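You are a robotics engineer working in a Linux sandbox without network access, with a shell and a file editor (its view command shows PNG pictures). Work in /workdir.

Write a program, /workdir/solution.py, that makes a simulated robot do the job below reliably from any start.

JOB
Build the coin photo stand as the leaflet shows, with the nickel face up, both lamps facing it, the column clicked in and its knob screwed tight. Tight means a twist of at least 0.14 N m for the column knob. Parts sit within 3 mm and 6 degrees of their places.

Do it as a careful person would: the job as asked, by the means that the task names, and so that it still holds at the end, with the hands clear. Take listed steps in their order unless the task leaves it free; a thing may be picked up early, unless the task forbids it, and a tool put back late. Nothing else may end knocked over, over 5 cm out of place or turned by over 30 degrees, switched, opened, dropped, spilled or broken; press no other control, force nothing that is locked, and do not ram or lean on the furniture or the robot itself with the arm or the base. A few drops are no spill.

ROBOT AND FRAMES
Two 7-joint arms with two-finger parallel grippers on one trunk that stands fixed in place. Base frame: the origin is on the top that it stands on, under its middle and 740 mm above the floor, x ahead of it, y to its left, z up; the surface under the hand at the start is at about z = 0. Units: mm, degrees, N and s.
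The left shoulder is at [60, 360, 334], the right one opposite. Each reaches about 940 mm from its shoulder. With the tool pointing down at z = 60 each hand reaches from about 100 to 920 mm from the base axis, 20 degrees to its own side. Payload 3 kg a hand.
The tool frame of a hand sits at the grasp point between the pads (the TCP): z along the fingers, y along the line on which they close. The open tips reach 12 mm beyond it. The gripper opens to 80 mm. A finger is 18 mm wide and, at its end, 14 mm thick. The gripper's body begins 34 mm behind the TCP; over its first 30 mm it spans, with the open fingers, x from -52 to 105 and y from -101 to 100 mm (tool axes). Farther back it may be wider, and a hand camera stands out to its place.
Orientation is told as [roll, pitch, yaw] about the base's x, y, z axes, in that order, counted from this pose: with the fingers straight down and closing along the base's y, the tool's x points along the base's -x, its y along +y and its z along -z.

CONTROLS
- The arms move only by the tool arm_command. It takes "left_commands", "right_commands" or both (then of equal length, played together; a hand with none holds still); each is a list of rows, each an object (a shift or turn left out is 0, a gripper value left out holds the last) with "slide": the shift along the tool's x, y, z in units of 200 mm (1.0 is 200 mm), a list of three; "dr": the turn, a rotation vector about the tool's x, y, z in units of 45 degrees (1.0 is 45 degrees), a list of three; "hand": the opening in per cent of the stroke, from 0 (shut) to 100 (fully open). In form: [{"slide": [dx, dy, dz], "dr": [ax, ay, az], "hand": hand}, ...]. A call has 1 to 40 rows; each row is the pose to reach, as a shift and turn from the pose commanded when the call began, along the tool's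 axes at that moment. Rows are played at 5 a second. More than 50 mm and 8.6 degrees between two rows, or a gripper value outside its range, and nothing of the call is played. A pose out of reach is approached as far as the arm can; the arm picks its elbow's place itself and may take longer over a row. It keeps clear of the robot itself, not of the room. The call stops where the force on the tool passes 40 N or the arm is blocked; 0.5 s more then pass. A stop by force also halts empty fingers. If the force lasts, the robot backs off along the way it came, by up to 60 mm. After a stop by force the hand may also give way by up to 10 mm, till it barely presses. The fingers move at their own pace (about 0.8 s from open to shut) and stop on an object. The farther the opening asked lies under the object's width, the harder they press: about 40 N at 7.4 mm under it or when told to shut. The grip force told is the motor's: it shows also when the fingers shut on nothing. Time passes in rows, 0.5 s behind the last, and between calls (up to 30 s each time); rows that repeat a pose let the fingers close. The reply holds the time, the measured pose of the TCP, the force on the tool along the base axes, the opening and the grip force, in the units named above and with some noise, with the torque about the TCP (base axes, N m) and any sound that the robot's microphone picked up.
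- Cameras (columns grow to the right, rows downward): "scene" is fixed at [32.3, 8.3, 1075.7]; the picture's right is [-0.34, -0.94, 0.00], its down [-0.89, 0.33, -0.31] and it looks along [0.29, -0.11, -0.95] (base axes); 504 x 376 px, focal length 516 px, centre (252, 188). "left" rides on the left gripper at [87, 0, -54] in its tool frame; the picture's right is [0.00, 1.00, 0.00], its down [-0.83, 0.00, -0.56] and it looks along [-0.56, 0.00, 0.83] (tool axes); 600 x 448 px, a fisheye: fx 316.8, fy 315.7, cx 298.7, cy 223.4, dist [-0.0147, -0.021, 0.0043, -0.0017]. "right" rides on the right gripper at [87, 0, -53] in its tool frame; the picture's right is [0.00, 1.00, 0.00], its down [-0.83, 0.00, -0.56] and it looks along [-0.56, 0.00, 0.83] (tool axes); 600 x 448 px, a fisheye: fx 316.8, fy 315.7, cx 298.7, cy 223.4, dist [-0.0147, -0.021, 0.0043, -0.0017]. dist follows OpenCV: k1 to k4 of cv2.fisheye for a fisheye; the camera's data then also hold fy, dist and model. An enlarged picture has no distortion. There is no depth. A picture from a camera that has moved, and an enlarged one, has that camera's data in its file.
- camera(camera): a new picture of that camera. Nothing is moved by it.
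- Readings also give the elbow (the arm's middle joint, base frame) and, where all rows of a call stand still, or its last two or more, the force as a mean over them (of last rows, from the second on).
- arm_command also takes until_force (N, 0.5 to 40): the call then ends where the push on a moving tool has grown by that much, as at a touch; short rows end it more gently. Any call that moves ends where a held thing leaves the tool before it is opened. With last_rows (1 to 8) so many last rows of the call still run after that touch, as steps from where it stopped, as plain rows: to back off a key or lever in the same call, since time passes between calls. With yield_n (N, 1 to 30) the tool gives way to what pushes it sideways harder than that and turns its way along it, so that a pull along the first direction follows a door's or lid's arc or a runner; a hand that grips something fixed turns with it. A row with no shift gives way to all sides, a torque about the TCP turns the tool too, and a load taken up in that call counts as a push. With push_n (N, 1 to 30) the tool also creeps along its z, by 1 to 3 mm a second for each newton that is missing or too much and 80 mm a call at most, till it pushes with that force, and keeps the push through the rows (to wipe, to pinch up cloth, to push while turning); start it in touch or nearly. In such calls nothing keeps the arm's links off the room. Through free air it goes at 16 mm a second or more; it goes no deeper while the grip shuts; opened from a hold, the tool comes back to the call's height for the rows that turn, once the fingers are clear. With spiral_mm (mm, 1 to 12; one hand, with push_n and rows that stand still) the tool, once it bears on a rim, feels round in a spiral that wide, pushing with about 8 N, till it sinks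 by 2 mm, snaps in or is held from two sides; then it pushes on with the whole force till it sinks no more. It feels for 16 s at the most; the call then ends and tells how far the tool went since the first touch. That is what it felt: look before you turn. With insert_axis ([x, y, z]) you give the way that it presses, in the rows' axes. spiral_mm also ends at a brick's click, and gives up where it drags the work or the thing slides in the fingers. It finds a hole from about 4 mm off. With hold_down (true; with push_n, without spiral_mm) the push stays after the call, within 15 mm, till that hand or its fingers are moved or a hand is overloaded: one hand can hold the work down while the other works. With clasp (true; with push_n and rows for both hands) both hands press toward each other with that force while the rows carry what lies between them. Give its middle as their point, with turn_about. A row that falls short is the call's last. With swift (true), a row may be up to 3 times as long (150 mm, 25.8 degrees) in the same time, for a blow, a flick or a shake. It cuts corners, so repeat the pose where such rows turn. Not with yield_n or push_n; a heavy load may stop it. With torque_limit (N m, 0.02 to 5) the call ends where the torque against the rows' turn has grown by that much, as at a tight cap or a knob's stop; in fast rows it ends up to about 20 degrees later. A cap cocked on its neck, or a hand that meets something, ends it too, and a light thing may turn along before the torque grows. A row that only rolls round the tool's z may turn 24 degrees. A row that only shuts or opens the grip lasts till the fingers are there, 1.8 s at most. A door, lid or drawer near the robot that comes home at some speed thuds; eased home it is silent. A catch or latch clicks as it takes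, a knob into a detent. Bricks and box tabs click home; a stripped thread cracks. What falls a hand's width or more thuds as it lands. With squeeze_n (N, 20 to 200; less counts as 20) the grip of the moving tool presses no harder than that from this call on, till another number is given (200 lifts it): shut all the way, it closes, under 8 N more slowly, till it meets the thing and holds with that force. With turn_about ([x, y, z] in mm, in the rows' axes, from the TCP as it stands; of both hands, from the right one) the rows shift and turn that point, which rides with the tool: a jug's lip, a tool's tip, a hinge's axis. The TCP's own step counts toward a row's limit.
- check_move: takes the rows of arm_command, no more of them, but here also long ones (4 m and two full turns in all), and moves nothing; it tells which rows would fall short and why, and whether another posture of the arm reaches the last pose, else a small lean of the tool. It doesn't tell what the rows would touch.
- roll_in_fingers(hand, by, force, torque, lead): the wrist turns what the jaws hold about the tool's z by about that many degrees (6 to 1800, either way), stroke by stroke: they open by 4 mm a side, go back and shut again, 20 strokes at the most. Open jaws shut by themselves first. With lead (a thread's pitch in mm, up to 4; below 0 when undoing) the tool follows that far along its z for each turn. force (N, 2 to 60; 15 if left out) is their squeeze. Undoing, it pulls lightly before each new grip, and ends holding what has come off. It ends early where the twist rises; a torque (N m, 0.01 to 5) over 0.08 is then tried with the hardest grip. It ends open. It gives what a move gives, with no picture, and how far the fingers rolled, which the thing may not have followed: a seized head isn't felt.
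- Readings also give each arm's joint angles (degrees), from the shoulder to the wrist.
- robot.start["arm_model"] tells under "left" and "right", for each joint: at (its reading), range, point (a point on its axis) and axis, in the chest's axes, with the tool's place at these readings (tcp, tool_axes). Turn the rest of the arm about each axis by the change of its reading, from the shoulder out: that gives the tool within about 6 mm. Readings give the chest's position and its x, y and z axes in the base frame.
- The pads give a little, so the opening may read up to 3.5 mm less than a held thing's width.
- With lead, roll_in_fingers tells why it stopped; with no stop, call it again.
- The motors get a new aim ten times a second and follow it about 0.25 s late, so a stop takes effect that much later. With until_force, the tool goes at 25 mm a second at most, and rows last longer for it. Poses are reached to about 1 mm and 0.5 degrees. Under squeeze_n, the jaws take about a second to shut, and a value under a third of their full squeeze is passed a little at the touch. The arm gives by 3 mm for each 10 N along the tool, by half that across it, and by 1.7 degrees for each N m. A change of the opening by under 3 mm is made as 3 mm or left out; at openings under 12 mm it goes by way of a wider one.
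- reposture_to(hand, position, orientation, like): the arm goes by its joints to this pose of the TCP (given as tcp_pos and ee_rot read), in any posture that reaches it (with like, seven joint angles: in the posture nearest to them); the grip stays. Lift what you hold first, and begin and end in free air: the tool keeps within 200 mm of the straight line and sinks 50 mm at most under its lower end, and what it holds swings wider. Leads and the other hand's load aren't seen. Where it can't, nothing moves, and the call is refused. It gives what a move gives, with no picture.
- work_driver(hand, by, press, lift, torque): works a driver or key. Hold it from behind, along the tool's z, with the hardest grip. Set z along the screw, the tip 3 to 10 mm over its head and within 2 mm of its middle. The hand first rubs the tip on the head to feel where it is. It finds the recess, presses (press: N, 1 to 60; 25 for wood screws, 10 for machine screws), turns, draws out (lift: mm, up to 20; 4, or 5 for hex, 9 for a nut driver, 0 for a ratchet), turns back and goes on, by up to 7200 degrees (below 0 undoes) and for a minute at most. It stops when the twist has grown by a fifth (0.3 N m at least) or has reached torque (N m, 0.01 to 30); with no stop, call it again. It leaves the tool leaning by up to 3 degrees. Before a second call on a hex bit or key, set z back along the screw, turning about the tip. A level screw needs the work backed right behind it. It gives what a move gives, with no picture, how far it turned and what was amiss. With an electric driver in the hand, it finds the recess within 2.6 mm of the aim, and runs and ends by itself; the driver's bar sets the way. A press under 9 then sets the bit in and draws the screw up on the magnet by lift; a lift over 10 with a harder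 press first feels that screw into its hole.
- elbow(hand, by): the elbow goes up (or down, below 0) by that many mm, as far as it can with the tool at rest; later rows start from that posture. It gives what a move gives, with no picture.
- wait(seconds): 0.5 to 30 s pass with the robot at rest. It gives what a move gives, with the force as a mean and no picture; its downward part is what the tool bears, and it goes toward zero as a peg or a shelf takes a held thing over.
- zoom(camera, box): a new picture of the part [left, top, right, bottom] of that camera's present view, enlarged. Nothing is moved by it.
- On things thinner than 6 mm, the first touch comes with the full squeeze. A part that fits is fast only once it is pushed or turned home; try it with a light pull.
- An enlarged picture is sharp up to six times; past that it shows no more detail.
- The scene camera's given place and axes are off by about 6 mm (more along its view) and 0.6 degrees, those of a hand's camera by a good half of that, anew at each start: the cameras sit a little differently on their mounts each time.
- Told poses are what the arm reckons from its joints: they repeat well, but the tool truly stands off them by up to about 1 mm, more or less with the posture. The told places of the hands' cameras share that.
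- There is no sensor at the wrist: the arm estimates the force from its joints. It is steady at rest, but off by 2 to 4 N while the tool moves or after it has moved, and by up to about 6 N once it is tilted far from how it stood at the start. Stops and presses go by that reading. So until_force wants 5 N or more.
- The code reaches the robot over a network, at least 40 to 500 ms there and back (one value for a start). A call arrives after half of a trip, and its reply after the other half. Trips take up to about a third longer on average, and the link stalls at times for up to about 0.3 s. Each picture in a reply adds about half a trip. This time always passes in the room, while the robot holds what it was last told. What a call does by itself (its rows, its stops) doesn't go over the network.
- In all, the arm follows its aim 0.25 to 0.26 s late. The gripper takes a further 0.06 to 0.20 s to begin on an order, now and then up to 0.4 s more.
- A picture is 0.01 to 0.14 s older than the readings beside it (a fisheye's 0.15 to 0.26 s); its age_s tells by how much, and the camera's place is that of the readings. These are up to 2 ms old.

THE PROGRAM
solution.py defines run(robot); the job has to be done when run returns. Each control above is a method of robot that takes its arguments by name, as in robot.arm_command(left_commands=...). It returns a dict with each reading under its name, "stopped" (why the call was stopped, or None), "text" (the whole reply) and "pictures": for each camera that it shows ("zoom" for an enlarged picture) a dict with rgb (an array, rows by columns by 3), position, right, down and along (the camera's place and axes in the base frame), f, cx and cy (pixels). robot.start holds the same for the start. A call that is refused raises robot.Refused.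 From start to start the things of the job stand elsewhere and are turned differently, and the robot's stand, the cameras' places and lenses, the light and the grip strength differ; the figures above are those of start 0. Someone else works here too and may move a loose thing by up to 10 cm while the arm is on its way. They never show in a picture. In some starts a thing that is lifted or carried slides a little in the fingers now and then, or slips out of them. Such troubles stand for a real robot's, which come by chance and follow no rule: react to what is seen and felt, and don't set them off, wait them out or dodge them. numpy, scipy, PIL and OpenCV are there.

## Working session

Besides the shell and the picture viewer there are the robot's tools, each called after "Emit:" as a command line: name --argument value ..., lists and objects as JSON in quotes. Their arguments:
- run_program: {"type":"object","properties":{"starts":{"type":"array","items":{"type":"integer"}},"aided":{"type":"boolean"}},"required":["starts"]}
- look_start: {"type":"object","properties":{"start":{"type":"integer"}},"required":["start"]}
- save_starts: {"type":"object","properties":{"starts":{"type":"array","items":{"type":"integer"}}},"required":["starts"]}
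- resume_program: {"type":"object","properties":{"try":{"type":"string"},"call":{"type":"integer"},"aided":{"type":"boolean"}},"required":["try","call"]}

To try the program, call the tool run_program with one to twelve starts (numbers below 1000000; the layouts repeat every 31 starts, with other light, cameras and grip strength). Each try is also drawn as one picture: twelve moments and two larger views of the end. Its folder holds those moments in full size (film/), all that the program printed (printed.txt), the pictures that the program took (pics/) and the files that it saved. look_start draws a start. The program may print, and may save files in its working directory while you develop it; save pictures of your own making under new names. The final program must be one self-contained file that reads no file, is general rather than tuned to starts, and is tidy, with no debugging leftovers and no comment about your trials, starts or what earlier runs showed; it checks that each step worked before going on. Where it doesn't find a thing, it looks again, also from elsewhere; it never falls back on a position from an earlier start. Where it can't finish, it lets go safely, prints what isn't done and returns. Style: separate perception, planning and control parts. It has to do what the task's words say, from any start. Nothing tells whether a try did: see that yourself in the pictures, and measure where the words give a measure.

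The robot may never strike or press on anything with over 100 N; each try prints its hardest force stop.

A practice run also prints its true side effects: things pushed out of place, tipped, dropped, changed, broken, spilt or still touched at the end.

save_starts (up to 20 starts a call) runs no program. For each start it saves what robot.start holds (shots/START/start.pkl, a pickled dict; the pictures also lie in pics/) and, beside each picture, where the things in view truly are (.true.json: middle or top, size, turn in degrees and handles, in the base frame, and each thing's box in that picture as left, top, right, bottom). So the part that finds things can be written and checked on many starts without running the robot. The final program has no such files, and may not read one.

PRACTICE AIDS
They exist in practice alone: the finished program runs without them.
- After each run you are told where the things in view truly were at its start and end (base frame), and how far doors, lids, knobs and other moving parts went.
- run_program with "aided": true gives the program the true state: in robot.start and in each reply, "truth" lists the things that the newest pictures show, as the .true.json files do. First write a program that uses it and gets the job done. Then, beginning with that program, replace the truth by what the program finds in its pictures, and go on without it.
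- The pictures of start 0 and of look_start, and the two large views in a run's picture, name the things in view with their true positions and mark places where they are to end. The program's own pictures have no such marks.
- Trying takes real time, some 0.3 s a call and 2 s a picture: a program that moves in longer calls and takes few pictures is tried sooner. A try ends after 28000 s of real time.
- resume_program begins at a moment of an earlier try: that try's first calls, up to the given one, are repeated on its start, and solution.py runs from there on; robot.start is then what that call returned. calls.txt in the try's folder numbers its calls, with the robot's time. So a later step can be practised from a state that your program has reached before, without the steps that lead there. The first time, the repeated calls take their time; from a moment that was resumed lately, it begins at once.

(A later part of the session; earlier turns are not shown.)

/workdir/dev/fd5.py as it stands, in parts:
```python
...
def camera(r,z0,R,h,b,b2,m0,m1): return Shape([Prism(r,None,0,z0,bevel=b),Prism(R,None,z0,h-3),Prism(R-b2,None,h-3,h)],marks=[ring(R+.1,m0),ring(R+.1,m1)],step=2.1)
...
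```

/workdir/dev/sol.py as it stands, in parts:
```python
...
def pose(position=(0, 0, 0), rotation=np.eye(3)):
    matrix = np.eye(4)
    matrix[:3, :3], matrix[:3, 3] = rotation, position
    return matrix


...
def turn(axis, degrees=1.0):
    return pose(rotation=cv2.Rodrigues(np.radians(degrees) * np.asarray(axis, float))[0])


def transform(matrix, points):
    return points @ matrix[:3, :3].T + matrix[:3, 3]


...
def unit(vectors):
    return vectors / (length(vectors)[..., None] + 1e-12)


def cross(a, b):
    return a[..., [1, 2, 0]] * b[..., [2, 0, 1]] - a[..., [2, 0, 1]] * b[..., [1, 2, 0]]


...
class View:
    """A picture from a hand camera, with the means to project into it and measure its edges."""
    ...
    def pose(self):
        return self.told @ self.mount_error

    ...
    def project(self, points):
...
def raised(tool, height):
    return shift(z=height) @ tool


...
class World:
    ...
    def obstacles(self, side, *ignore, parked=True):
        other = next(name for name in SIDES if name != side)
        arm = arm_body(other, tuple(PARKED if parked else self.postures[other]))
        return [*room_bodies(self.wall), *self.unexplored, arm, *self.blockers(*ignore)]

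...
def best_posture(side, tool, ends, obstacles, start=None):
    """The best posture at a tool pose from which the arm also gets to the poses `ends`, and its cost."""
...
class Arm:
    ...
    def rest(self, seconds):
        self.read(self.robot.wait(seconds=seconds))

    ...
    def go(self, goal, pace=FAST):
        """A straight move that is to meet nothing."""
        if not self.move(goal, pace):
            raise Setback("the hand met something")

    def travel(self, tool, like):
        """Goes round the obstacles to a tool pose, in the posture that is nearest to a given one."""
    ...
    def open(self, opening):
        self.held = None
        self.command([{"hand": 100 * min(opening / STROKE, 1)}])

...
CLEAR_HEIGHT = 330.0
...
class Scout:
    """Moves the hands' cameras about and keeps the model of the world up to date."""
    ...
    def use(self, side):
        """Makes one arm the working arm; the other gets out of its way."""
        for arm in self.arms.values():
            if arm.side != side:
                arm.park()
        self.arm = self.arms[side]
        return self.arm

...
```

View /workdir/runs/021_start11/film.png

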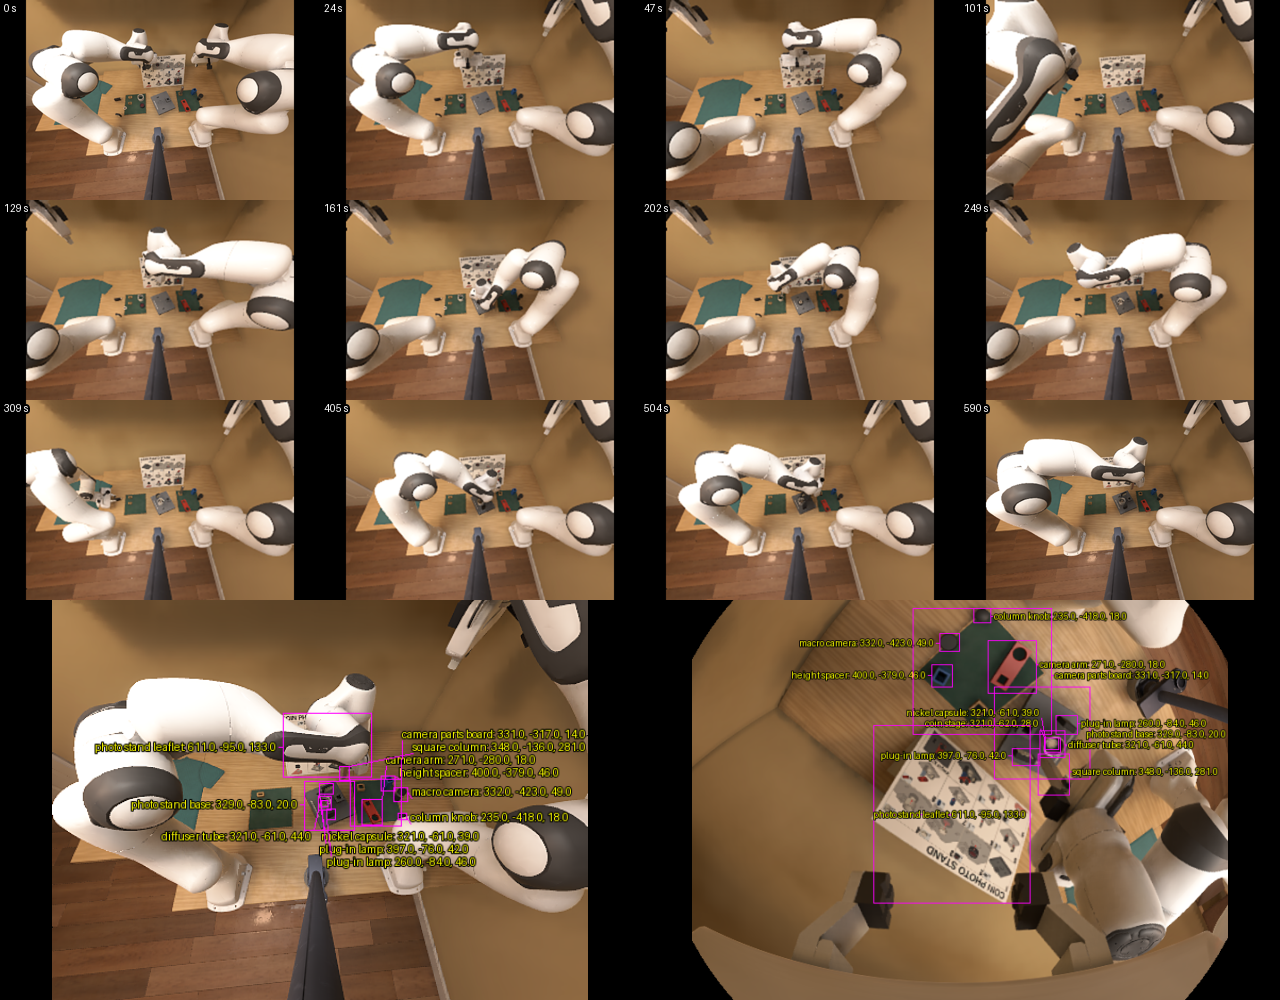

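```bash
cd /workdir; sed -n '/^280 /,/^306 /p' runs/021_start11/log.txt | sed -e 's/  */ /g' | cut -c1-220
```

```text
280 t357 arm_ l commands=2 il_force=11 [258.4 -80.5 73.6] [ -0. 61. -71.] w 16.1 g 31.8 F [ 0.6 -1.9 -1.1] M [0.24 0.15 0.15] STOP 
 # down [ 0.79 0.68 0.58 0.09 0.18 -0.26]
282 t359 arm_ l commands=1 [258.5 -79.4 73.6] [ -0. 61. -71.] w 29.0 g 0.0 F [ 0.5 -2.5 -0.9] M [0.25 0.14 0.08] 
283 t361 arm_ l commands=6 [258.6 -79.5 99. ] [ -0. 60. -71.] w 29.0 g 0.1 F [ 2.3 -4. -0.2] M [0.17 0.3 0.01] 
284 t362 arm_ l commands=1 [259.5 -79.1 128.9] [ -0. 60. -71.] w 29.0 g 0.1 F [ 1.5 -4.2 -0.6] M [ 0.29 0.25 -0.05] 
286 camera
 # seated 0.71 [-0.22 -0.34 3.38 -0.82 0.75 0.28]
288 t365 repo l [270.7 -82.7 162.4] [ 28. 15. -30.] q [63,20,6,116,-15,74,44] w 29.0 g 0.0 F [ 0. -2.3 2.4] M [0.08 0.14 0.01] dq1 
289 t367 repo l [244.3 -68.5 217.7] [ -0. -12. 0.] q [72,-5,-3,145,-19,37,84] w 29.0 g 0.1 F [ 1.7 -1.2 0. ] M [0.19 0.16 0.08] dq2 
290 t368 repo l [243.8 -68.3 157.6] [ -0. -12. 0.] q [71,3,-3,146,-24,28,89] w 29.0 g 0.0 F [ 1.1 -1.6 1.6] M [0.15 0.21 0.25] dq4 
292 camera
 # seated 0.66 [-0.79 1.17 0.56 0.4 -0.14 -0.21]
 # == column 0
294 t372 repo l [ 374.7 -253.3 216.4] [ 0. -12. -0.] q [60,29,6,97,-18,51,76] w 29.0 g 0.1 F [ 0.2 -0.1 2.2] M [-0.14 0.12 0.19] dq0 
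296 camera
 # inspect 0.78 [0.49 1.02 0.08]
 # plan left 1.52 tilts 0.01 0.01 seat
298 t376 arm_ l commands=1 [ 374.5 -253.2 216.6] [ 0. -12. -0.] w 32.9 g 0.1 F [ 0.1 -0.2 2. ] M [-0.13 0.11 0.18] 
299 t377 repo l [ 402. -253.1 154.3] [ 0. 0. -2.] q [52,39,10,90,-8,53,64] w 32.9 g 0.1 F [0. 0.8 2.5] M [-0.15 0.11 0.06] dq1 
301 camera
 # inspect 0.8 [ 0.68 0.55 -0.07]
303 t380 arm_ l commands=1 [ 403.1 -252.1 149. ] [ 0. -0. -2.] w 32.9 g 0.1 F [0.3 1.3 2.5] M [-0.23 0.1 0.17] 
304 t381 arm_ l commands=5 il_force=10 [ 402.9 -252.6 124. ] [ 0. -0. -2.] w 32.9 g 0.0 F [-0.1 -0.8 1.8] M [ 0.12 -0.03 0.19] 
305 t383 arm_ l commands=4 queeze_n=70 [ 402.9 -252.5 124.1] [ 0. -0. -2.] w 20.0 g 31.8 F [ 0.1 -0.3 2.1] M [ 0.09 -0.01 0.17] 
306 t385 arm_ l commands=7 [ 402.4 -252.5 154.1] [ 0. -0. -2.] w 20.0 g 32.0 F [ 2.2 -0.6 0.1] M [0.11 0.19 0.04] 
```

```bash
cd /workdir && export OMP_NUM_THREADS=1; grep -n "camera$" runs/021_start11/log.txt | awk -F: '{print $2}' | awk '{printf "%s ",$1}'; echo; sed -n '/^220 /,/^280 /p' runs/021_start11/log.txt | sed -e 's/  */ /g' | cut -c1-150; cd dev; python vw.py 021_start11 226 272 286 292 313 317 2>&1 | tail -3
```

```text
8 13 17 20 28 33 36 39 43 47 53 62 66 71 80 85 94 99 109 114 119 129 134 144 148 153 162 167 178 187 199 210 215 226 235 242 252 258 270 275 286 292 296 301 311 316 329 335 344 349 362 368 377 382 396 403 412 417 430 436 445 450 
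220 t278 arm_ r commands=2 il_force=11 [378. -25.5 67.3] [ -0. 1. -160.] w 36.1 g 31.9 F [-0.3 1.5 0.5] M [-0.12 0.14 0.03] STOP 
 # down [-0.4 -0.16 -0.07 0.16 0.18 0.1 ]
222 t280 arm_ r commands=1 [377.9 -25.5 67.3] [ -0. 1. -160.] w 49.0 g 0.0 F [-0.4 1.3 0.4] M [-0.12 0.16 0.04] 
223 t282 arm_ r commands=6 [377.6 -25.7 92.6] [ -0. 1. -160.] w 49.0 g 0.0 F [ 0.7 1.2 -2.1] M [-0.18 0.26 -0.1 ] 
224 t283 arm_ r commands=1 [377.5 -26.3 122. ] [ -0. 1. -160.] w 49.0 g 0.1 F [ 0.4 1.4 -0.9] M [-0.07 0.25 0.01] 
226 camera
 # seated 0.78 [-0.49 0.18 -0.58 0.29 0.14 -0.07]
 # == lamp 0
228 t288 repo r [ 421.9 -139.9 359. ] [ 0. 7. 140.] q [17,-25,16,140,0,62,-109] w 49.0 g 0.0 F [ 0.1 0.5 -2.3] M [-0.08 0.13 0. ] dq2 
229 t289 repo r [ 277.5 -236.1 533. ] [-6. 4. 84.] q [4,-58,16,134,7,99,-70] w 49.0 g 0.1 F [ 2.4 1.7 -0.9] M [-0.15 0.5 -0.22] dq1 
230 t291 repo r [ 366.9 -360.1 641.8] [ 0. 0. 45.] q [1,-35,0,105,0,110,-45] w 49.0 g 0.1 F [-0.1 2.4 1.2] M [-0.42 0.27 -0.11] dq1 
231 t293 repo l [359. 481. 514.2] [ 4. -13. -52.] q [-4,-49,-16,135,-1,84,-68] w 80.0 g 0.0 F [ 0.9 -1. 0.3] M [ 0.11 -0.01 0.2 ] dq1 
232 t296 repo l [443.5 422.7 324. ] [ 0. -3. -115.] q [-2,-27,-8,147,-1,62,-124] w 80.0 g 0.1 F [ 1. -1.7 0.4] M [0.25 0.17 0.06] dq1 
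233 t298 repo l [401. 359.2 129.4] [ -0. -12. 180.] q [1,-6,0,159,0,39,-180] w 80.0 g 0.1 F [ 0. -0.4 1.9] M [ 0.12 -0.08 0.02] dq2 
235 camera
 # inspect 0.85 [-1.47 0.42 0.05]
 # plan left 11.39 tilts 60.0 29.98 seat
237 t302 arm_ l commands=1 [401.1 359.4 129.7] [ -0. -12. -180.] w 29.4 g 0.1 F [ 0.1 -0.4 2.1] M [ 0.12 -0.08 0.01] 
238 t305 repo l [359.1 375.9 103.8] [-36. -6. -40.] q [-7,2,-7,156,31,54,-82] w 29.4 g 0.0 F [-0.9 0.9 2.1] M [ 0.19 -0.16 0. ] dq0 
239 t308 repo l [387.9 384.5 111.2] [-0. 60. 96.] q [-14,10,-15,153,62,70,16] w 29.4 g 0.1 F [-0.5 -1.7 0.9] M [0.21 0.03 0.05] dq2 
240 t309 repo l [387.6 384.4 50.9] [-0. 60. 96.] q [-17,22,-10,148,67,67,8] w 29.4 g 0.0 F [-0.1 -0.4 1.5] M [0.24 0.13 0.06] dq0 
242 camera
 # inspect 0.83 [-0.1 1.04 -0.31]
244 t312 arm_ l commands=2 [387.5 384.5 46.2] [-0. 60. 97.] w 29.4 g 0.1 F [-0.8 -0.7 1.5] M [0.14 0.18 0.15] 
245 t314 arm_ l commands=5 il_force=10 [387.5 383.9 22.3] [-0. 60. 97.] w 29.4 g 0.2 F [ 1.1 -0.8 2.5] M [0.27 0.13 0.06] STOP 
 # SETBACK the fingers met something
 # == lamp 1
247 t317 arm_ l commands=9 [387.1 384. 62.3] [-0. 60. 97.] w 29.4 g 0.0 F [-0.5 -0.8 0.1] M [0.13 0.09 0.07] 
248 t321 repo l [370.8 362.9 119. ] [-39. -10. -42.] q [-12,2,-2,153,33,59,-85] w 29.4 g 0.0 F [ 1.1 -0.6 2.4] M [ 0.29 0.08 -0.12] dq3 
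249 t324 repo l [400.8 359.6 190.1] [ 0. -12. 180.] q [-1,-16,1,157,1,50,-180] w 29.4 g 0.2 F [ 0.3 -1.8 0.8] M [ 0.07 0.13 -0.03] dq1 
250 t325 repo l [400.6 359.9 130.2] [ 0. -12. -180.] q [-1,-6,1,159,0,39,-180] w 29.4 g 0.1 F [-0.8 -1. 1.9] M [ 0.2 -0.2 0.03] dq0 
252 camera
 # inspect 0.79 [-0.18 -0.29 -0.39]
 # plan left 15.08 tilts 30.0 59.98 seat
254 t328 arm_ l commands=1 [400.6 359.9 130.3] [ 0. -12. -180.] w 29.4 g 0.0 F [-0.7 -0.9 1.8] M [ 0.2 -0.19 0.03] 
255 t329 repo l [390.7 361.3 94.5] [ 7. -22. -134.] q [-2,1,-3,159,34,37,-168] w 29.4 g 0.0 F [ 0.4 -0.2 1.5] M [ 0.15 -0.01 0.09] dq4 
256 t331 repo l [387. 387. 60.5] [ -0. -30. -83.] q [1,8,-12,159,67,35,-156] w 29.4 g 0.0 F [-0.1 1.9 1.7] M [-0.02 -0.02 0.06] dq3 
258 camera
 # inspect 0.85 [ 0.86 -0.02 1.23]
260 t333 arm_ l commands=1 [387.1 387. 55.8] [ -0. -30. -83.] w 29.4 g 0.1 F [0.4 0.5 1.7] M [ 0.12 0.07 -0.01] 
261 t335 arm_ l commands=5 il_force=10 [387.5 386.6 30.5] [ -0. -30. -83.] w 29.4 g 0.0 F [-0.3 -1.4 2.1] M [0.32 0.05 0.09] 
262 t337 arm_ l commands=4 queeze_n=60 [387.4 386.6 30.6] [ -0. -30. -83.] w 16.1 g 32.4 F [-0.4 -1.3 2.3] M [0.33 0.05 0.1 ] 
263 t338 arm_ l commands=6 [387.4 386.7 60.5] [ -0. -30. -83.] w 16.1 g 32.2 F [-0.2 -0.7 2.1] M [ 0.24 0.14 -0.04] 
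264 t339 arm_ l commands=1 [387.2 387.4 90.4] [ -0. -30. -84.] w 16.1 g 31.7 F [0.3 0.3 0.8] M [ 0.02 0.14 -0.09] 
265 t341 repo l [387.3 387.5 150.7] [ -0. -30. -83.] q [-6,-12,-9,164,44,42,-135] w 16.1 g 32.3 F [-0.5 0.4 0.6] M [ 0.05 -0.02 0.04] dq0 
266 t344 repo l [402.2 116.6 166.6] [-40. 4. -85.] q [24,14,4,126,17,77,-66] w 16.1 g 32.0 F [ 0.7 -1. 1. ] M [ 0.09 0.08 -0.06] dq1 
267 t346 repo l [257. -79.9 175.7] [ 0. 60. -70.] q [55,40,15,89,-9,113,3] w 16.1 g 32.2 F [-1.5 -1.7 -2.2] M [ 0.29 0.11 -0.12] dq0 
268 t347 repo l [257. -79.7 115.6] [ 0. 60. -70.] q [56,46,14,88,-10,107,4] w 16.1 g 32.3 F [ 0.9 -1.6 -0.4] M [-0.02 0.15 0.21] dq1 
270 camera
 # held 0.8 [ 0.61 -0.27 -0.47 -0.13 -0.14 -0.02]
 # base 0.69 [-0.5 0.34 -0.37 -0.01 -0.03 0.03]
273 t351 arm_ l commands=5 [257.9 -79.4 96.3] [ 0. 60. -70.] w 16.1 g 31.8 F [ 0.8 -1.8 -1.2] M [0.09 0.18 0.16] 
275 camera
 # held 0.81 [-0.14 -0.35 -0.23 -0.12 -0.28 -0.06]
 # base 0.72 [ 0.35 0.18 -0.02 0. -0. -0.08]
278 t354 arm_ l commands=1 [257.9 -80. 91.9] [ -0. 61. -71.] w 16.1 g 31.8 F [ 1.3 -1. -0.5] M [0. 0.2 0.2] 
 # miss [-0.34 0.04 -0. ]
279 t356 arm_ l commands=9 il_force=9 [258.4 -80.5 75. ] [ -0. 61. -71.] w 16.1 g 32.5 F [ 1.4 -2. -1.5] M [0.17 0.17 0.2 ] 
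280 t357 arm_ l commands=2 il_force=11 [258.4 -80.5 73.6] [ -0. 61. -71.] w 16.1 g 31.8 F [ 0.6 -1.9 -1.1] M [0.24 0.15 0.15] STOP 
```

```bash
cd /workdir/dev && export OMP_NUM_THREADS=1; python vw.py 021_start11 226 270 286 292 311 335 2>&1 | tail -3
```

```text
(no output)
```

View /workdir/dev/m.png

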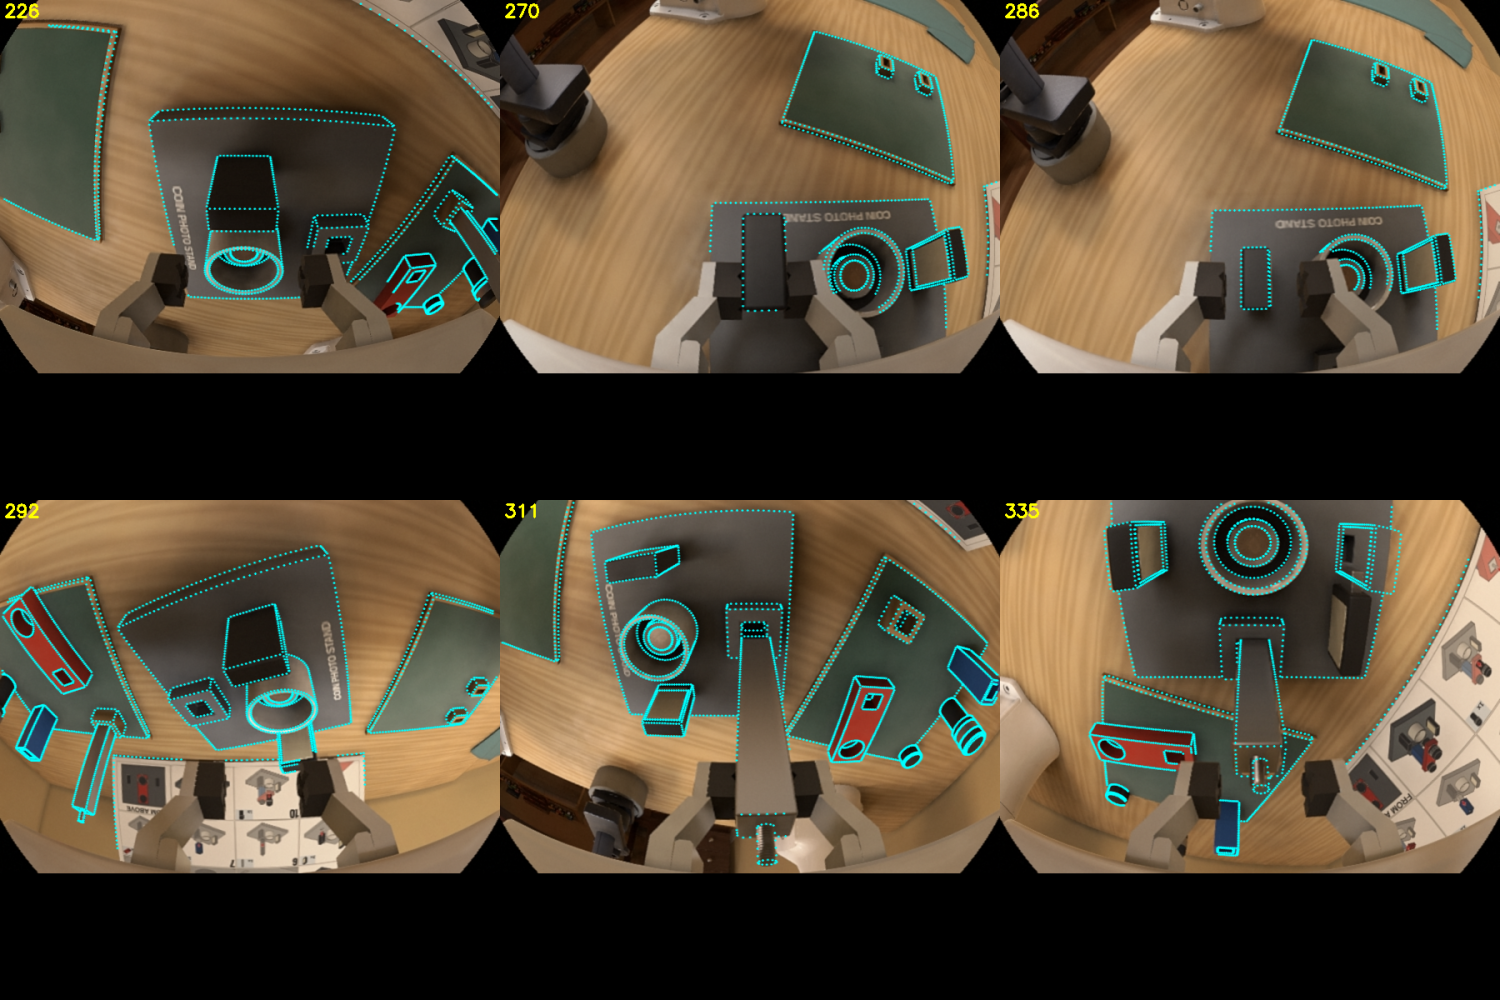

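```bash
cd /workdir/dev && export OMP_NUM_THREADS=1; sed -n '/^316 /,/^336 /p' ../runs/021_start11/log.txt | sed -e 's/  */ /g' | cut -c1-220; python vw.py 021_start11 316 329 335 2>&1 | tail -3
```

```text
316 camera
 # held 0.64 [ 0.24 0.31 -0.14 0.03 -0.09 0.05]
 # base 0.65 [-0. 0.14 0.03 -0.01 -0.01 0. ]
319 t398 arm_ l commands=1 [ 341.2 -120. 161.3] [ 0. 0. -161.] w 20.0 g 32.1 F [ 0.8 -0.8 -1. ] M [0.06 0.18 0.12] 
 # miss [ 0.16 1.03 -0. ]
320 t400 arm_ l commands=9 il_force=9 [ 341.2 -118.5 144.4] [ 0. 0. -161.] w 20.0 g 32.3 F [ 0. 0.3 -1.3] M [-0.13 0.14 0.18] 
321 t402 arm_ l commands=7 il_force=11 [ 341.9 -118.7 123.5] [ 0. 0. -161.] w 20.0 g 31.6 F [-0.1 -1.2 1.5] M [0.1 0.11 0.06] STOP 
 # down [-0.6 -0.08 1.12 0.09 -0.32 -0.18]
323 t405 arm_ l commands=8 push_n=30 [ 342.3 -119.2 121.9] [ 0. 0. -161.] w 20.0 g 32.3 F [-2.8 6. 27.1] M [0.24 0.43 0.04] heard: snap
324 t407 arm_ l commands=1 [ 342.4 -118.9 121.9] [ 0. 1. -161.] w 32.9 g 0.1 F [ 0.7 -1.1 0.6] M [0.13 0.2 0.03] 
325 t409 arm_ l commands=6 [ 341.3 -118.6 134.3] [ 0. 0. -161.] w 32.9 g 0.2 F [ 1.8 0.3 -0.5] M [-0.01 0.21 0. ] 
 # SETBACK the arm falls short
 # == column 1
326 t411 arm_ l commands=8 [ 341.5 -117.6 174.3] [ 0. 0. -161.] w 32.9 g 0.0 F [1.3 0.8 0.2] M [-0.13 0.18 -0.08] 
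327 t413 repo l [ 367.6 -105.1 215.7] [ 0. -12. -150.] q [35,11,19,123,11,48,-104] w 32.9 g 0.0 F [ 1.4 -1. 1.4] M [ 0.22 0.11 -0.12] dq2 
329 camera
 # inspect 0.62 [1.96 1.67 1.29]
 # plan left 1.47 tilts 0.02 0.03 seat
331 t415 arm_ l commands=1 [ 367.6 -105.1 215.5] [ 0. -12. -150.] w 32.9 g 0.0 F [ 1.1 -1.2 1.7] M [ 0.23 0.09 -0.11] 
332 t418 repo l [ 343.9 -118. 213.9] [ 0. 0. -70.] q [43,10,16,124,-4,46,-8] w 32.9 g 0.1 F [2.1 0.3 2.6] M [ 0.01 0.26 -0.05] dq0 
333 t419 repo l [ 344. -117.9 153.7] [ 0. 0. -70.] q [41,17,18,126,-9,38,-5] w 32.9 g 0.2 F [ 1.1 -0.2 1.4] M [-0.03 0.19 0.16] dq0 
335 camera
 # inspect 0.74 [-1.74 0.48 -0.07]
337 t422 arm_ l commands=2 [ 342.8 -118.5 147.3] [ -0. 0. -71.] w 32.9 g 0.1 F [ 0.7 -0.2 1.2] M [-0.02 0.15 0.18] 
338 t424 arm_ l commands=5 il_force=10 [ 342.7 -118.9 122.4] [ -0. 0. -71.] w 32.9 g 0.1 F [-0.9 0.2 1.2] M [ 0.03 -0.08 0.19] 
339 t426 arm_ l commands=4 queeze_n=70 [ 342.2 -119. 122.6] [ -0. 0. -71.] w 20.0 g 32.0 F [-2.5 -1. 1.8] M [ 0.05 -0.02 0.25] 
340 t429 arm_ l commands=13 [ 342.6 -118.8 184.7] [ -0. 0. -71.] w 20.0 g 31.9 F [ 1.2 -1.6 0. ] M [0.1 0.07 0.12] heard: pop
341 t430 arm_ l commands=2 [ 342.8 -118.5 215.4] [ -0. 0. -71.] w 20.0 g 32.7 F [ 1. -0.9 -1.4] M [0.11 0.12 0.08] 
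342 t433 repo l [ 342.6 -119.8 184.7] [-0. 0. 19.] q [48,13,11,125,-4,42,81] w 20.0 g 32.1 F [ 1.2 -0.7 0.8] M [0.11 0.11 0.14] dq3 
344 camera
 # held 0.65 [-0.98 -0.06 3.08 0.24 -1.02 -0.12]
 # base 0.66 [-0.99 2.99 -0.3 0.06 -0.01 0.18]
347 t436 arm_ l commands=4 [ 343.4 -122.3 168.6] [-0. 1. 19.] w 20.0 g 32.4 F [ 0.7 -0.2 -0.1] M [0.04 0.01 0.17] 
349 camera
 # held 0.67 [-0.38 0.15 0.07 0.09 0.1 -0. ]
 # base 0.67 [ 0. -0.02 0.06 -0.01 -0.01 0.01]
352 t439 arm_ l commands=1 [ 343.7 -122.1 165. ] [-0. 1. 19.] w 20.0 g 31.5 F [ 1. -0.9 -0.1] M [0.1 0.1 0.14] 
 # miss [-0.54 0.19 -0. ]
353 t442 arm_ l commands=9 il_force=9 [ 343.5 -122.8 147.7] [ 0. 1. 19.] w 20.0 g 31.5 F [0.9 1.5 0.5] M [-0.05 0.07 0.15] 
354 t444 arm_ l commands=7 il_force=11 [ 343.7 -123. 126.9] [ 0. 1. 19.] w 20.0 g 32.0 F [0.4 0.3 1.5] M [0.23 0.02 0.05] STOP 
 # down [ 0.36 -0.37 0.99 0.16 0.15 -0.05]
356 t447 arm_ l commands=8 push_n=30 [ 342.7 -122.7 125. ] [ 0. 1. 20.] w 20.0 g 32.0 F [-7.5 11.1 28.9] M [0.25 0.12 0.3 ] heard: snap
357 t449 arm_ l commands=1 [ 342.6 -122.6 124.9] [ 0. 1. 20.] w 32.9 g 0.0 F [ 1.4 -0.6 0.3] M [0.16 0.07 0.04] 
358 t450 arm_ l commands=5 [ 343.4 -122.2 137.2] [ 0. 1. 19.] w 32.9 g 0.0 F [1. 0. 0.7] M [ 0.02 0.16 -0.01] 
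 # SETBACK the arm falls short
 # == column 2
359 t453 arm_ l commands=8 [ 343.8 -122.7 177.3] [ 0. 1. 19.] w 32.9 g 0.1 F [ 0. -0.4 0.1] M [ 0.05 0.13 -0.01] 
360 t454 repo l [ 315.8 -122. 214.9] [ 0. -12. -0.] q [42,7,22,130,-21,40,80] w 32.9 g 0.2 F [ 1.4 -0.2 0.5] M [ 0.03 0.19 -0.05] dq0 
362 camera
 # inspect 0.58 [-2.07 0.26 1.45]
 # plan left 1.48 tilts 0.0 0.04 seat
364 t457 arm_ l commands=1 [ 315.8 -122. 214.9] [ 0. -12. -0.] w 32.9 g 0.1 F [ 1.5 -0.1 0.7] M [ 0. 0.2 -0.04] 
365 t460 repo l [ 342.6 -121.5 214. ] [ 0. 0. -72.] q [44,11,16,124,-4,46,-9] w 32.9 g 0.1 F [0. 1.3 1.1] M [-0.2 0.05 0.05] dq5 
366 t461 repo l [ 342.1 -122.3 154.2] [ 0. 0. -72.] q [49,17,11,125,-6,38,-8] w 32.9 g 0.1 F [1.2 0.9 0.9] M [-0.14 0.16 0.09] dq1 
368 camera
 # inspect 0.73 [ 1.62 1.26 -0.06]
370 t464 arm_ l commands=2 [ 344.6 -122. 149.2] [ 0. 0. -71.] w 32.9 g 0.0 F [-0.1 0.6 1.3] M [-0.05 0.08 0.09] 
371 t465 arm_ l commands=5 il_force=10 [ 344.4 -122. 123.7] [ 0. 0. -71.] w 32.9 g 0.0 F [-0.1 1.7 1.4] M [-0.17 0.02 0.2 ] 
372 t467 arm_ l commands=4 queeze_n=70 [ 344.2 -122.1 123.7] [ 0. 0. -71.] w 20.0 g 32.4 F [-1.3 1.3 1.8] M [-0.17 0.04 0.25] 
373 t470 arm_ l commands=13 [ 343.7 -121.8 186.2] [ 0. 0. -71.] w 20.0 g 31.7 F [ 1.7 -0.5 -0.1] M [0.06 0.1 0.02] heard: pop
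374 t471 arm_ l commands=2 [ 343.6 -121.6 215.8] [ 0. 0. -71.] w 20.0 g 32.1 F [ 1.4 0. -1.2] M [0.11 0.11 0.01] 
375 t472 repo l [ 344.6 -122.7 184.1] [ 0. 0. -71.] q [44,14,16,124,-6,42,-7] w 20.0 g 32.2 F [ 0. -1.2 -0.6] M [0.22 0. 0.23] dq1 
377 camera
 # held 0.63 [-2.64 0.56 5.18 0.19 -2.08 0.23]
 # base 0.38 [-0.07 0.09 -0.14 -0.02 0.01 0.01]
380 t475 arm_ l commands=3 [ 344.1 -120. 170.5] [ 0. 2. -70.] w 20.0 g 32.4 F [ 0.7 -1.2 0.9] M [0.06 0.05 0.14] 
382 camera
 # held 0.69 [-0.04 -0.09 0.45 -0.05 0.04 0.13]
 # base 0.59 [-0.08 7.2 0.1 0.04 -0. -0.1 ]
385 t478 arm_ l commands=2 [ 345.8 -127.5 167.2] [ 0. 2. -70.] w 20.0 g 32.6 F [-0.3 -0.1 0.1] M [-0.1 0.07 0.01] 
 # miss [-0.31 0.58 -0. ]
386 t481 arm_ l commands=9 il_force=9 [ 345.8 -127.1 150.6] [ 0. 2. -70.] w 20.0 g 31.9 F [-0.2 0.1 -0.6] M [-0.04 0.02 0.11] 
387 t483 arm_ l commands=7 il_force=11 [ 346.1 -127.7 129.4] [ 0. 2. -70.] w 20.0 g 32.3 F [0.6 0.3 0.6] M [-0.13 0.06 0.03] STOP 
 # down [ 0.55 0.19 1.14 -0.14 0.1 0.01]
389 t486 arm_ l commands=8 push_n=30 [ 346.5 -128.3 128.9] [ 0. 2. -70.] w 20.0 g 32.1 F [-3.6 9.2 26.7] M [-0.25 0.26 -0.21] 
390 t489 arm_ l commands=8 push_n=30 [ 346.1 -127.8 126.6] [ 0. 2. -70.] w 20.0 g 31.9 F [-5.5 11.9 26.6] M [-0.14 0.22 -0.08] heard: snap
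391 t490 arm_ l commands=1 [ 346. -127.6 126.5] [ 0. 2. -70.] w 32.9 g 0.0 F [ 1. 0.8 -1.4] M [-0.13 0.16 0.05] 
392 t492 arm_ l commands=5 [ 346. -127.1 139.6] [ 0. 2. -70.] w 32.9 g 0.1 F [ 0.1 -0.9 -1.1] M [0.09 0.03 0. ] 
 # SETBACK the arm falls short
 # == column 3
393 t494 arm_ l commands=8 [ 345. -126.9 179.7] [ 0. 2. -70.] w 32.9 g 0.0 F [ 0. -1. 1.2] M [ 0.11 -0.02 0. ] 
394 t495 repo l [ 332.4 -103.9 214.9] [ 0. -12. -60.] q [52,4,8,137,-1,28,0] w 32.9 g 0.1 F [ 3. -1.1 -1.9] M [ 0.13 0.34 -0.06] dq2 
396 camera
 # inspect 0.65 [-0.59 1.24 1.46]
 # plan left 1.48 tilts 0.01 0.05 seat
398 t498 arm_ l commands=1 [ 332.5 -103.7 215.1] [ 0. -12. -60.] w 32.9 g 0.1 F [ 2.7 -0.8 -1.8] M [ 0.1 0.31 -0.07] 
399 t501 repo l [ 339.4 -117.4 212.1] [ 6. 1. -155.] q [44,8,15,130,-4,37,-93] w 32.9 g 0.1 F [1.5 0.8 1.9] M [-0.07 0.18 0.12] dq2 
400 t504 repo l [ 345.6 -127.7 213.6] [ -0. 0. 110.] q [38,12,22,123,-6,46,-186] w 32.9 g 0.0 F [ 1. -1.3 1. ] M [0.09 0.05 0.06] dq3 
401 t505 repo l [ 346.1 -127. 153.2] [ -0. 0. 110.] q [39,19,21,124,-11,39,-183] w 32.9 g 0.0 F [ 1. -0.7 1.2] M [0.15 0.06 0.25] dq4 
403 camera
 # inspect 0.72 [ 1.19 -3.31 -0.03]
405 t508 arm_ l commands=2 [ 347.2 -131.1 148.8] [ -0. 0. 110.] w 32.9 g 0.1 F [ 0.1 -0.9 1.4] M [ 0.14 -0.01 0.14] 
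406 t509 arm_ l commands=5 il_force=10 [ 347.3 -131.1 123.5] [ -0. 0. 110.] w 32.9 g 0.0 F [ 1.2 -1.6 0.8] M [0.11 0.16 0.12] 
407 t511 arm_ l commands=4 queeze_n=70 [ 347.4 -131.3 123.7] [ 0. 0. 110.] w 20.0 g 31.6 F [ 2.5 -0.5 0.4] M [0.07 0.16 0.03] 
408 t514 arm_ l commands=13 [ 347.5 -131.5 186.1] [ 0. 0. 110.] w 20.0 g 31.8 F [1.4 0.8 0. ] M [-0.1 0.12 0.03] heard: pop
409 t515 arm_ l commands=2 [ 347.6 -131.3 216.2] [ 0. 0. 110.] w 20.0 g 32.3 F [0.1 0.5 0.3] M [-0.14 -0.02 -0.02] 
410 t516 repo l [ 347.2 -129.4 184.5] [ 0. 0. 109.] q [39,16,21,123,-8,43,-185] w 20.0 g 32.0 F [ 0.8 -0.4 0.1] M [0.08 0.17 0.1 ] dq2 
412 camera
 # held 0.63 [ 0.86 0.1 6.02 -0.15 0.46 -0.25]
 # base 0.72 [ 1.02 4.9 -0.19 -0.05 0.03 0.26]
415 t520 arm_ l commands=3 [ 347.8 -133.5 170.7] [ -0. -0. 109.] w 20.0 g 32.2 F [ 1.8 -1.9 -0.1] M [0.25 0.32 0.13] 
417 camera
 # held 0.66 [-0.08 -0.02 -0.24 -0.02 0.01 -0.23]
 # base 0.72 [-0.01 -0.03 0.11 -0.02 -0.01 -0.01]
420 t522 arm_ l commands=1 [ 348. -133.5 166.7] [ -0. -0. 109.] w 20.0 g 32.1 F [ 2.2 -2.2 0.2] M [0.27 0.27 0.07] 
 # miss [-0.55 -0.01 -0. ]
421 t525 arm_ l commands=9 il_force=9 [ 347.7 -133.4 149.8] [ -0. -0. 109.] w 20.0 g 31.7 F [ 0.5 -0.9 -0.6] M [0.08 0.19 0.2 ] 
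422 t527 arm_ l commands=7 il_force=11 [ 347.8 -134.1 128.9] [ -0. -0. 109.] w 20.0 g 32.1 F [-0.5 -0.1 3.5] M [0.03 0.1 0.04] STOP 
 # down [-0.71 -0.23 0.99 -0.05 -0.01 0.2 ]
424 t530 arm_ l commands=8 push_n=30 [ 348.4 -135.1 127.4] [ -0. -0. 110.] w 20.0 g 32.0 F [-6.2 7.2 29.2] M [0.12 0.18 0.15] heard: snap
425 t532 arm_ l commands=1 [ 348.2 -134.6 127.3] [ -0. -0. 110.] w 32.9 g 0.0 F [-0.9 -0.8 1.9] M [ 0.12 -0.02 0.05] 
426 t533 arm_ l commands=5 [ 347.8 -133.3 139.4] [ -0. -0. 110.] w 32.9 g 0.0 F [-0.7 -0.3 0.4] M [-0.01 0.02 0.02] 
 # SETBACK the arm falls short
 # == column 4
427 t535 arm_ l commands=8 [ 347.7 -133.1 179.5] [ 0. -0. 110.] w 32.9 g 0.2 F [0.6 0. 1.9] M [0.07 0.14 0.07] 
428 t537 repo l [ 362.1 -158.7 215.6] [ 0. -12. 120.] q [44,24,18,103,-7,67,-175] w 32.9 g 0.1 F [0.4 0.1 1.6] M [-0.01 0.11 0.02] dq3 
430 camera
 # inspect 0.68 [-0.49 0.6 -2.22]
 # plan left 1.48 tilts 1.1 0.02 seat
432 t540 arm_ l commands=1 [ 362. -158.6 215.3] [ 0. -12. 120.] w 32.9 g 0.1 F [0.4 0. 1.6] M [0. 0.11 0.02] 
433 t542 repo l [ 346.8 -132.2 210.2] [ 1. 0. -162.] q [46,12,14,123,-5,44,-99] w 32.9 g 0.0 F [-0.4 0.6 3. ] M [-0.1 -0.1 0.01] dq1 
434 t543 repo l [ 346.9 -132. 150. ] [ 1. 0. -162.] q [46,19,13,124,-8,37,-97] w 32.9 g 0.1 F [-0.3 -1. 0. ] M [0.14 0.1 0.11] dq1 
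436 camera
 # inspect 0.74 [ 3. -0.25 3.75]
438 t546 arm_ l commands=1 [ 350.5 -132.8 148.1] [ -0. 0. -160.] w 32.9 g 0.1 F [ 1.2 -0.7 0.6] M [0.07 0.21 0.1 ] 
439 t548 arm_ l commands=5 il_force=10 [ 350.1 -133.6 124.3] [ 0. 0. -160.] w 32.9 g 0.0 F [1.3 0.3 1.3] M [0.02 0.18 0.01] 
440 t550 arm_ l commands=4 queeze_n=70 [ 350. -133.1 123.2] [ -0. 0. -160.] w 20.0 g 31.6 F [0.4 2.7 0.9] M [-0.01 0.21 -0.08] 
441 t553 arm_ l commands=14 [ 350.3 -133.3 190.1] [ 0. 0. -160.] w 20.0 g 32.1 F [0. 0. 1.] M [-0.06 0.09 -0.06] heard: pop
442 t554 arm_ l commands=2 [ 350.1 -133.4 220. ] [ 0. -0. -160.] w 20.0 g 32.1 F [ 0.4 -0.3 0.9] M [-0.05 0.06 -0.06] 
443 t557 repo l [ 347. -133.6 183.5] [ 0. 0. -70.] q [44,16,16,122,-7,43,-6] w 20.0 g 32.4 F [ 0.9 -1.4 1.7] M [-0.01 0.08 0.07] dq1 
445 camera
 # held 0.66 [-1.09 0.34 2.29 0.52 -0.63 0.18]
 # base 0.65 [-0.17 1.04 0.13 0.07 -0.01 0.12]
448 t560 arm_ l commands=4 [ 347.3 -133.3 167.2] [ 0. 1. -70.] w 20.0 g 32.1 F [ 1.2 -2.2 0.9] M [0.19 0.21 0.16] 
450 camera
 # held 0.7 [-0.49 -0.13 0.1 -0.07 0.2 0.12]
 # base 0.63 [-0.09 -0.05 -0.01 0.01 -0. -0.04]
453 t563 arm_ l commands=1 [ 347.5 -132.4 163. ] [ 0. 1. -70.] w 20.0 g 32.4 F [ 1.6 -2.6 0.7] M [0.17 0.23 0.14] 
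 # miss [-0.38 -0.62 -0. ]
454 t566 arm_ l commands=9 il_force=9 [ 347.6 -132.7 146. ] [ 0. 1. -70.] w 20.0 g 31.8 F [ 0.3 -1.3 0.8] M [0.14 0.14 0.11] 
455 t568 arm_ l commands=7 il_force=11 [ 347.5 -133.1 125.4] [ 0. 1. -70.] w 20.0 g 32.0 F [-0.3 -0.7 2.2] M [-0.02 -0.02 0.08] STOP 
 # down [-0. 0.33 1.13 -0.04 0.34 0.05]
457 t571 arm_ l commands=8 push_n=30 [ 348.2 -133.7 124.8] [ 0. 0. -70.] w 20.0 g 31.8 F [-5. 9.8 27.9] M [-0.07 0.15 -0.13] 
458 t573 arm_ l commands=8 push_n=30 [ 348.2 -133.8 124.7] [ 0. 0. -70.] w 20.0 g 32.0 F [-5.3 7.6 27.1] M [-0.19 0.03 -0.09] 
459 t575 arm_ l commands=8 push_n=30 [ 348.3 -133.8 124.6] [ 0. 0. -70.] w 20.0 g 32.0 F [-5.8 8.7 29.1] M [-0.21 0.1 -0.09] 
460 t578 arm_ l commands=12 [ 347.6 -133.4 167.6] [ 0. 0. -70.] w 20.0 g 31.7 F [ 1.4 0.1 -0.6] M [-0.07 0.18 -0.04] 
 # SETBACK the arm falls short
 # == column 5
461 t580 arm_ l commands=4 [ 347.7 -133.4 187.4] [ 0. 0. -70.] w 20.0 g 31.9 F [0.9 0.1 0. ] M [0.04 0.1 0.03] 
 # SETBACK the arm finds no way there
 # == column 6
462 t581 arm_ l commands=4 [ 347.7 -133.2 207.3] [ 0. 0. -70.] w 20.0 g 32.0 F [0.7 0.1 0.8] M [ 0.02 0.09 -0.09] 
 # SETBACK the arm finds no way there
 # == column 7
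463 t583 arm_ l commands=4 [ 347.5 -133.1 227.1] [ 0. 0. -70.] w 20.0 g 32.1 F [ 0.3 0.5 -0.6] M [-0.1 0.06 0.09] 
 # SETBACK the arm finds no way there
 # == column 8
464 t584 arm_ l commands=4 [ 347.1 -133.4 246.8] [ 0. 0. -70.] w 20.0 g 31.8 F [-0.8 1. -0.6] M [-0.15 0. -0.01] 
 # SETBACK the arm finds no way there
 # == column 9
465 t585 arm_ l commands=4 [ 346.9 -133.3 266.8] [ 0. 0. -70.] w 20.0 g 32.1 F [ 0.5 0.8 -1.3] M [-0.08 0.11 0.08] 
 # SETBACK the arm finds no way there
 # == column 10
466 t587 arm_ l commands=5 [ 346.8 -133.7 286.6] [ 0. 0. -70.] w 20.0 g 31.8 F [-1. 0.1 -0.8] M [ 0.02 -0.03 -0.03] 
 # SETBACK the arm finds no way there
 # == column 11
467 t588 arm_ l commands=4 [ 347.3 -133.9 307.2] [ 0. 0. -70.] w 20.0 g 32.0 F [-1. -0.4 0.2] M [ 0.03 -0.07 0.01] 
 # SETBACK the arm finds no way there
468 t590 arm_ l commands=5 [ 347.9 -134.4 327.2] [ 0. 0. -70.] w 20.0 g 32.1 F [ 0.5 -1.4 -0.1] M [ 0.08 0.06 -0.04] 
 # real time 645.88 cpu 62.4
```

View /workdir/dev/m.png

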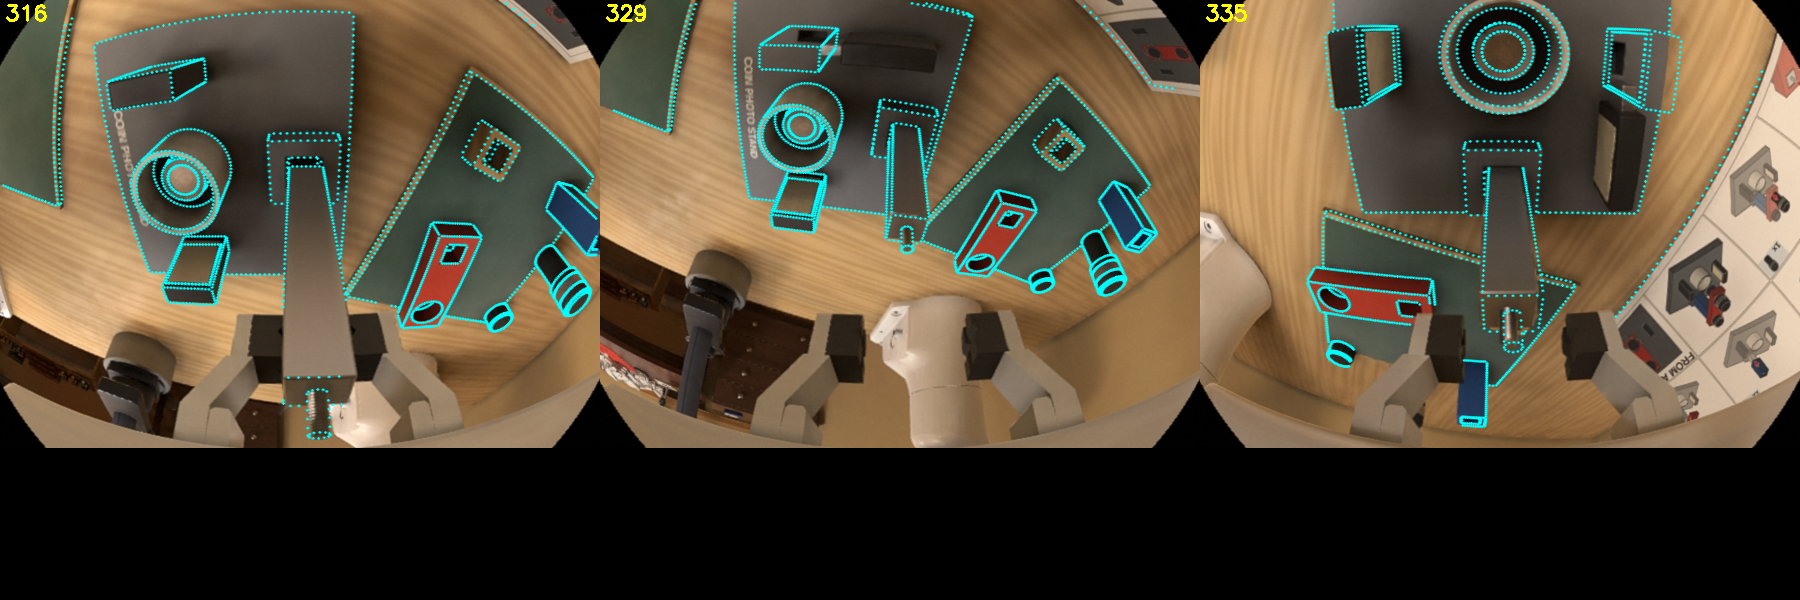

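```bash
cd /workdir && sed -n '316,330p' runs/021_start11/calls.txt | cut -c1-250; grep -il "moved" runs/*/calls.txt | head; ls runs/021_start11/pics | head -5; ls runs/021_start11/pics | wc -l; python - <<'E'
from PIL import Image
import glob
im=Image.open('/workdir/runs/021_start11/film/08_309s.png'); print(im.size)
im=Image.open('/workdir/runs/021_start11/film/09_405s.png'); print(im.size)
E
```

```text
316 396.2 s zoom
317 397.5 s arm_command
318 399.9 s arm_command
319 402.0 s arm_command
320 403.1 s wait
321 405.3 s arm_command
322 407.1 s arm_command
323 409.0 s arm_command
324 411.2 s arm_command
325 412.6 s reposture_to
326 413.7 s wait
327 413.8 s camera
328 414.0 s zoom
329 415.3 s arm_command
330 418.4 s reposture_to
000_left.json
000_left.png
000_right.json
000_right.png
000_scene.json
278
(640, 400)
(640, 400)
```

```bash
cd /workdir && cp solution.py dev/solution_backup.py && cat dev/sol.py > solution.py && cat >> solution.py <<'E'

import pickle
def run(robot):
    s = Scout(robot); out = []
    for arm in s.arms.values():
        arm.go(raised(arm.tool, max(0, CLEAR_HEIGHT - arm.tool[2, 3])))
    arm = s.use("left")
    eye = np.array(robot.start["pictures"]["scene"]["position"])
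    p = np.array([330., -60, 470])
    up = unit(eye - (p + 60 * Y))
    z = unit(-Y - up * (-Y @ up))
    R = np.stack([cross(up, z), up, z], 1)
    for roll in (0, 45, 90, 135, 180, -90):
        tool = pose(p, R) @ turn(Z, roll)
        q = best_posture("left", tool, [], s.world.obstacles("left"), arm.posture)[0]
        if q is None: print("none", roll); continue
        try: arm.travel(tool, q)
        except Setback as e: print(roll, e); continue
        arm.rest(0.5)
        w = robot.camera(camera="scene")["pictures"]["scene"]
        v = View(w, np.eye(4)); m = v.project(transform(tool, -70 * Z))
        zz = robot.zoom(camera="scene", box=[int(x) for x in np.clip([m - 120, m + 120], 0, v.size).flat])["pictures"]["zoom"]
        out.append((roll, arm.tool, arm.posture, zz))
    pickle.dump(out, open("hand.pkl", "wb"))
E
```

```text
(no output)
```

Emit:
run_program --starts '[0]'

```text
start 0: the program ran to its end; ended at 32 s after 31 calls; force stops 0; side effects: none; picture: runs/022_start0/film.png
truly, at the start (base frame, mm): photo stand base middle [362.0, -76.0, 20.0], turned -87.0 degrees; coin stage middle [228.0, 153.0, 18.0], turned 175.0 degrees; nickel capsule middle [299.0, 314.0, 9.0], turned -93.0 degrees; diffuser tube middle [404.0, 166.0, 28.0], turned -100.0 degrees; plug-in lamp middle [228.0, 292.0, 44.0], turned 4.0 degrees; plug-in lamp middle [493.0, 266.0, 18.0], turned -126.0 degrees; height spacer middle [431.0, -261.0, 46.0], turned -142.0 degrees; camera arm middle [238.0, -264.0, 18.0], turned -75.0 degrees; macro camera middle [326.0, -432.0, 49.0], turned 90.0 degrees; square column middle [386.0, -262.0, 80.0], turned -89.0 degrees; column knob middle [258.0, -388.0, 18.0], turned -123.0 degrees; photo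 stand leaflet middle [609.0, 52.0, 133.0], turned -98.0 degrees; camera parts board middle [318.0, -329.0, 14.0], turned -89.0 degrees; stage parts board middle [335.0, 195.0, 11.0], turned -90.0 degrees
truly, at the end (base frame, mm): photo stand base middle [362.0, -76.0, 20.0], turned -87.0 degrees; coin stage middle [228.0, 153.0, 18.0], turned 175.0 degrees; nickel capsule middle [299.0, 314.0, 9.0], turned -93.0 degrees; diffuser tube middle [404.0, 166.0, 28.0], turned -100.0 degrees; plug-in lamp middle [228.0, 292.0, 44.0], turned 4.0 degrees; plug-in lamp middle [493.0, 266.0, 18.0], turned -126.0 degrees; height spacer middle [431.0, -261.0, 46.0], turned -142.0 degrees; camera arm middle [238.0, -264.0, 18.0], turned -75.0 degrees; macro camera middle [326.0, -432.0, 49.0], turned 90.0 degrees; square column middle [386.0, -262.0, 80.0], turned -89.0 degrees; column knob middle [258.0, -388.0, 18.0], turned -123.0 degrees
```

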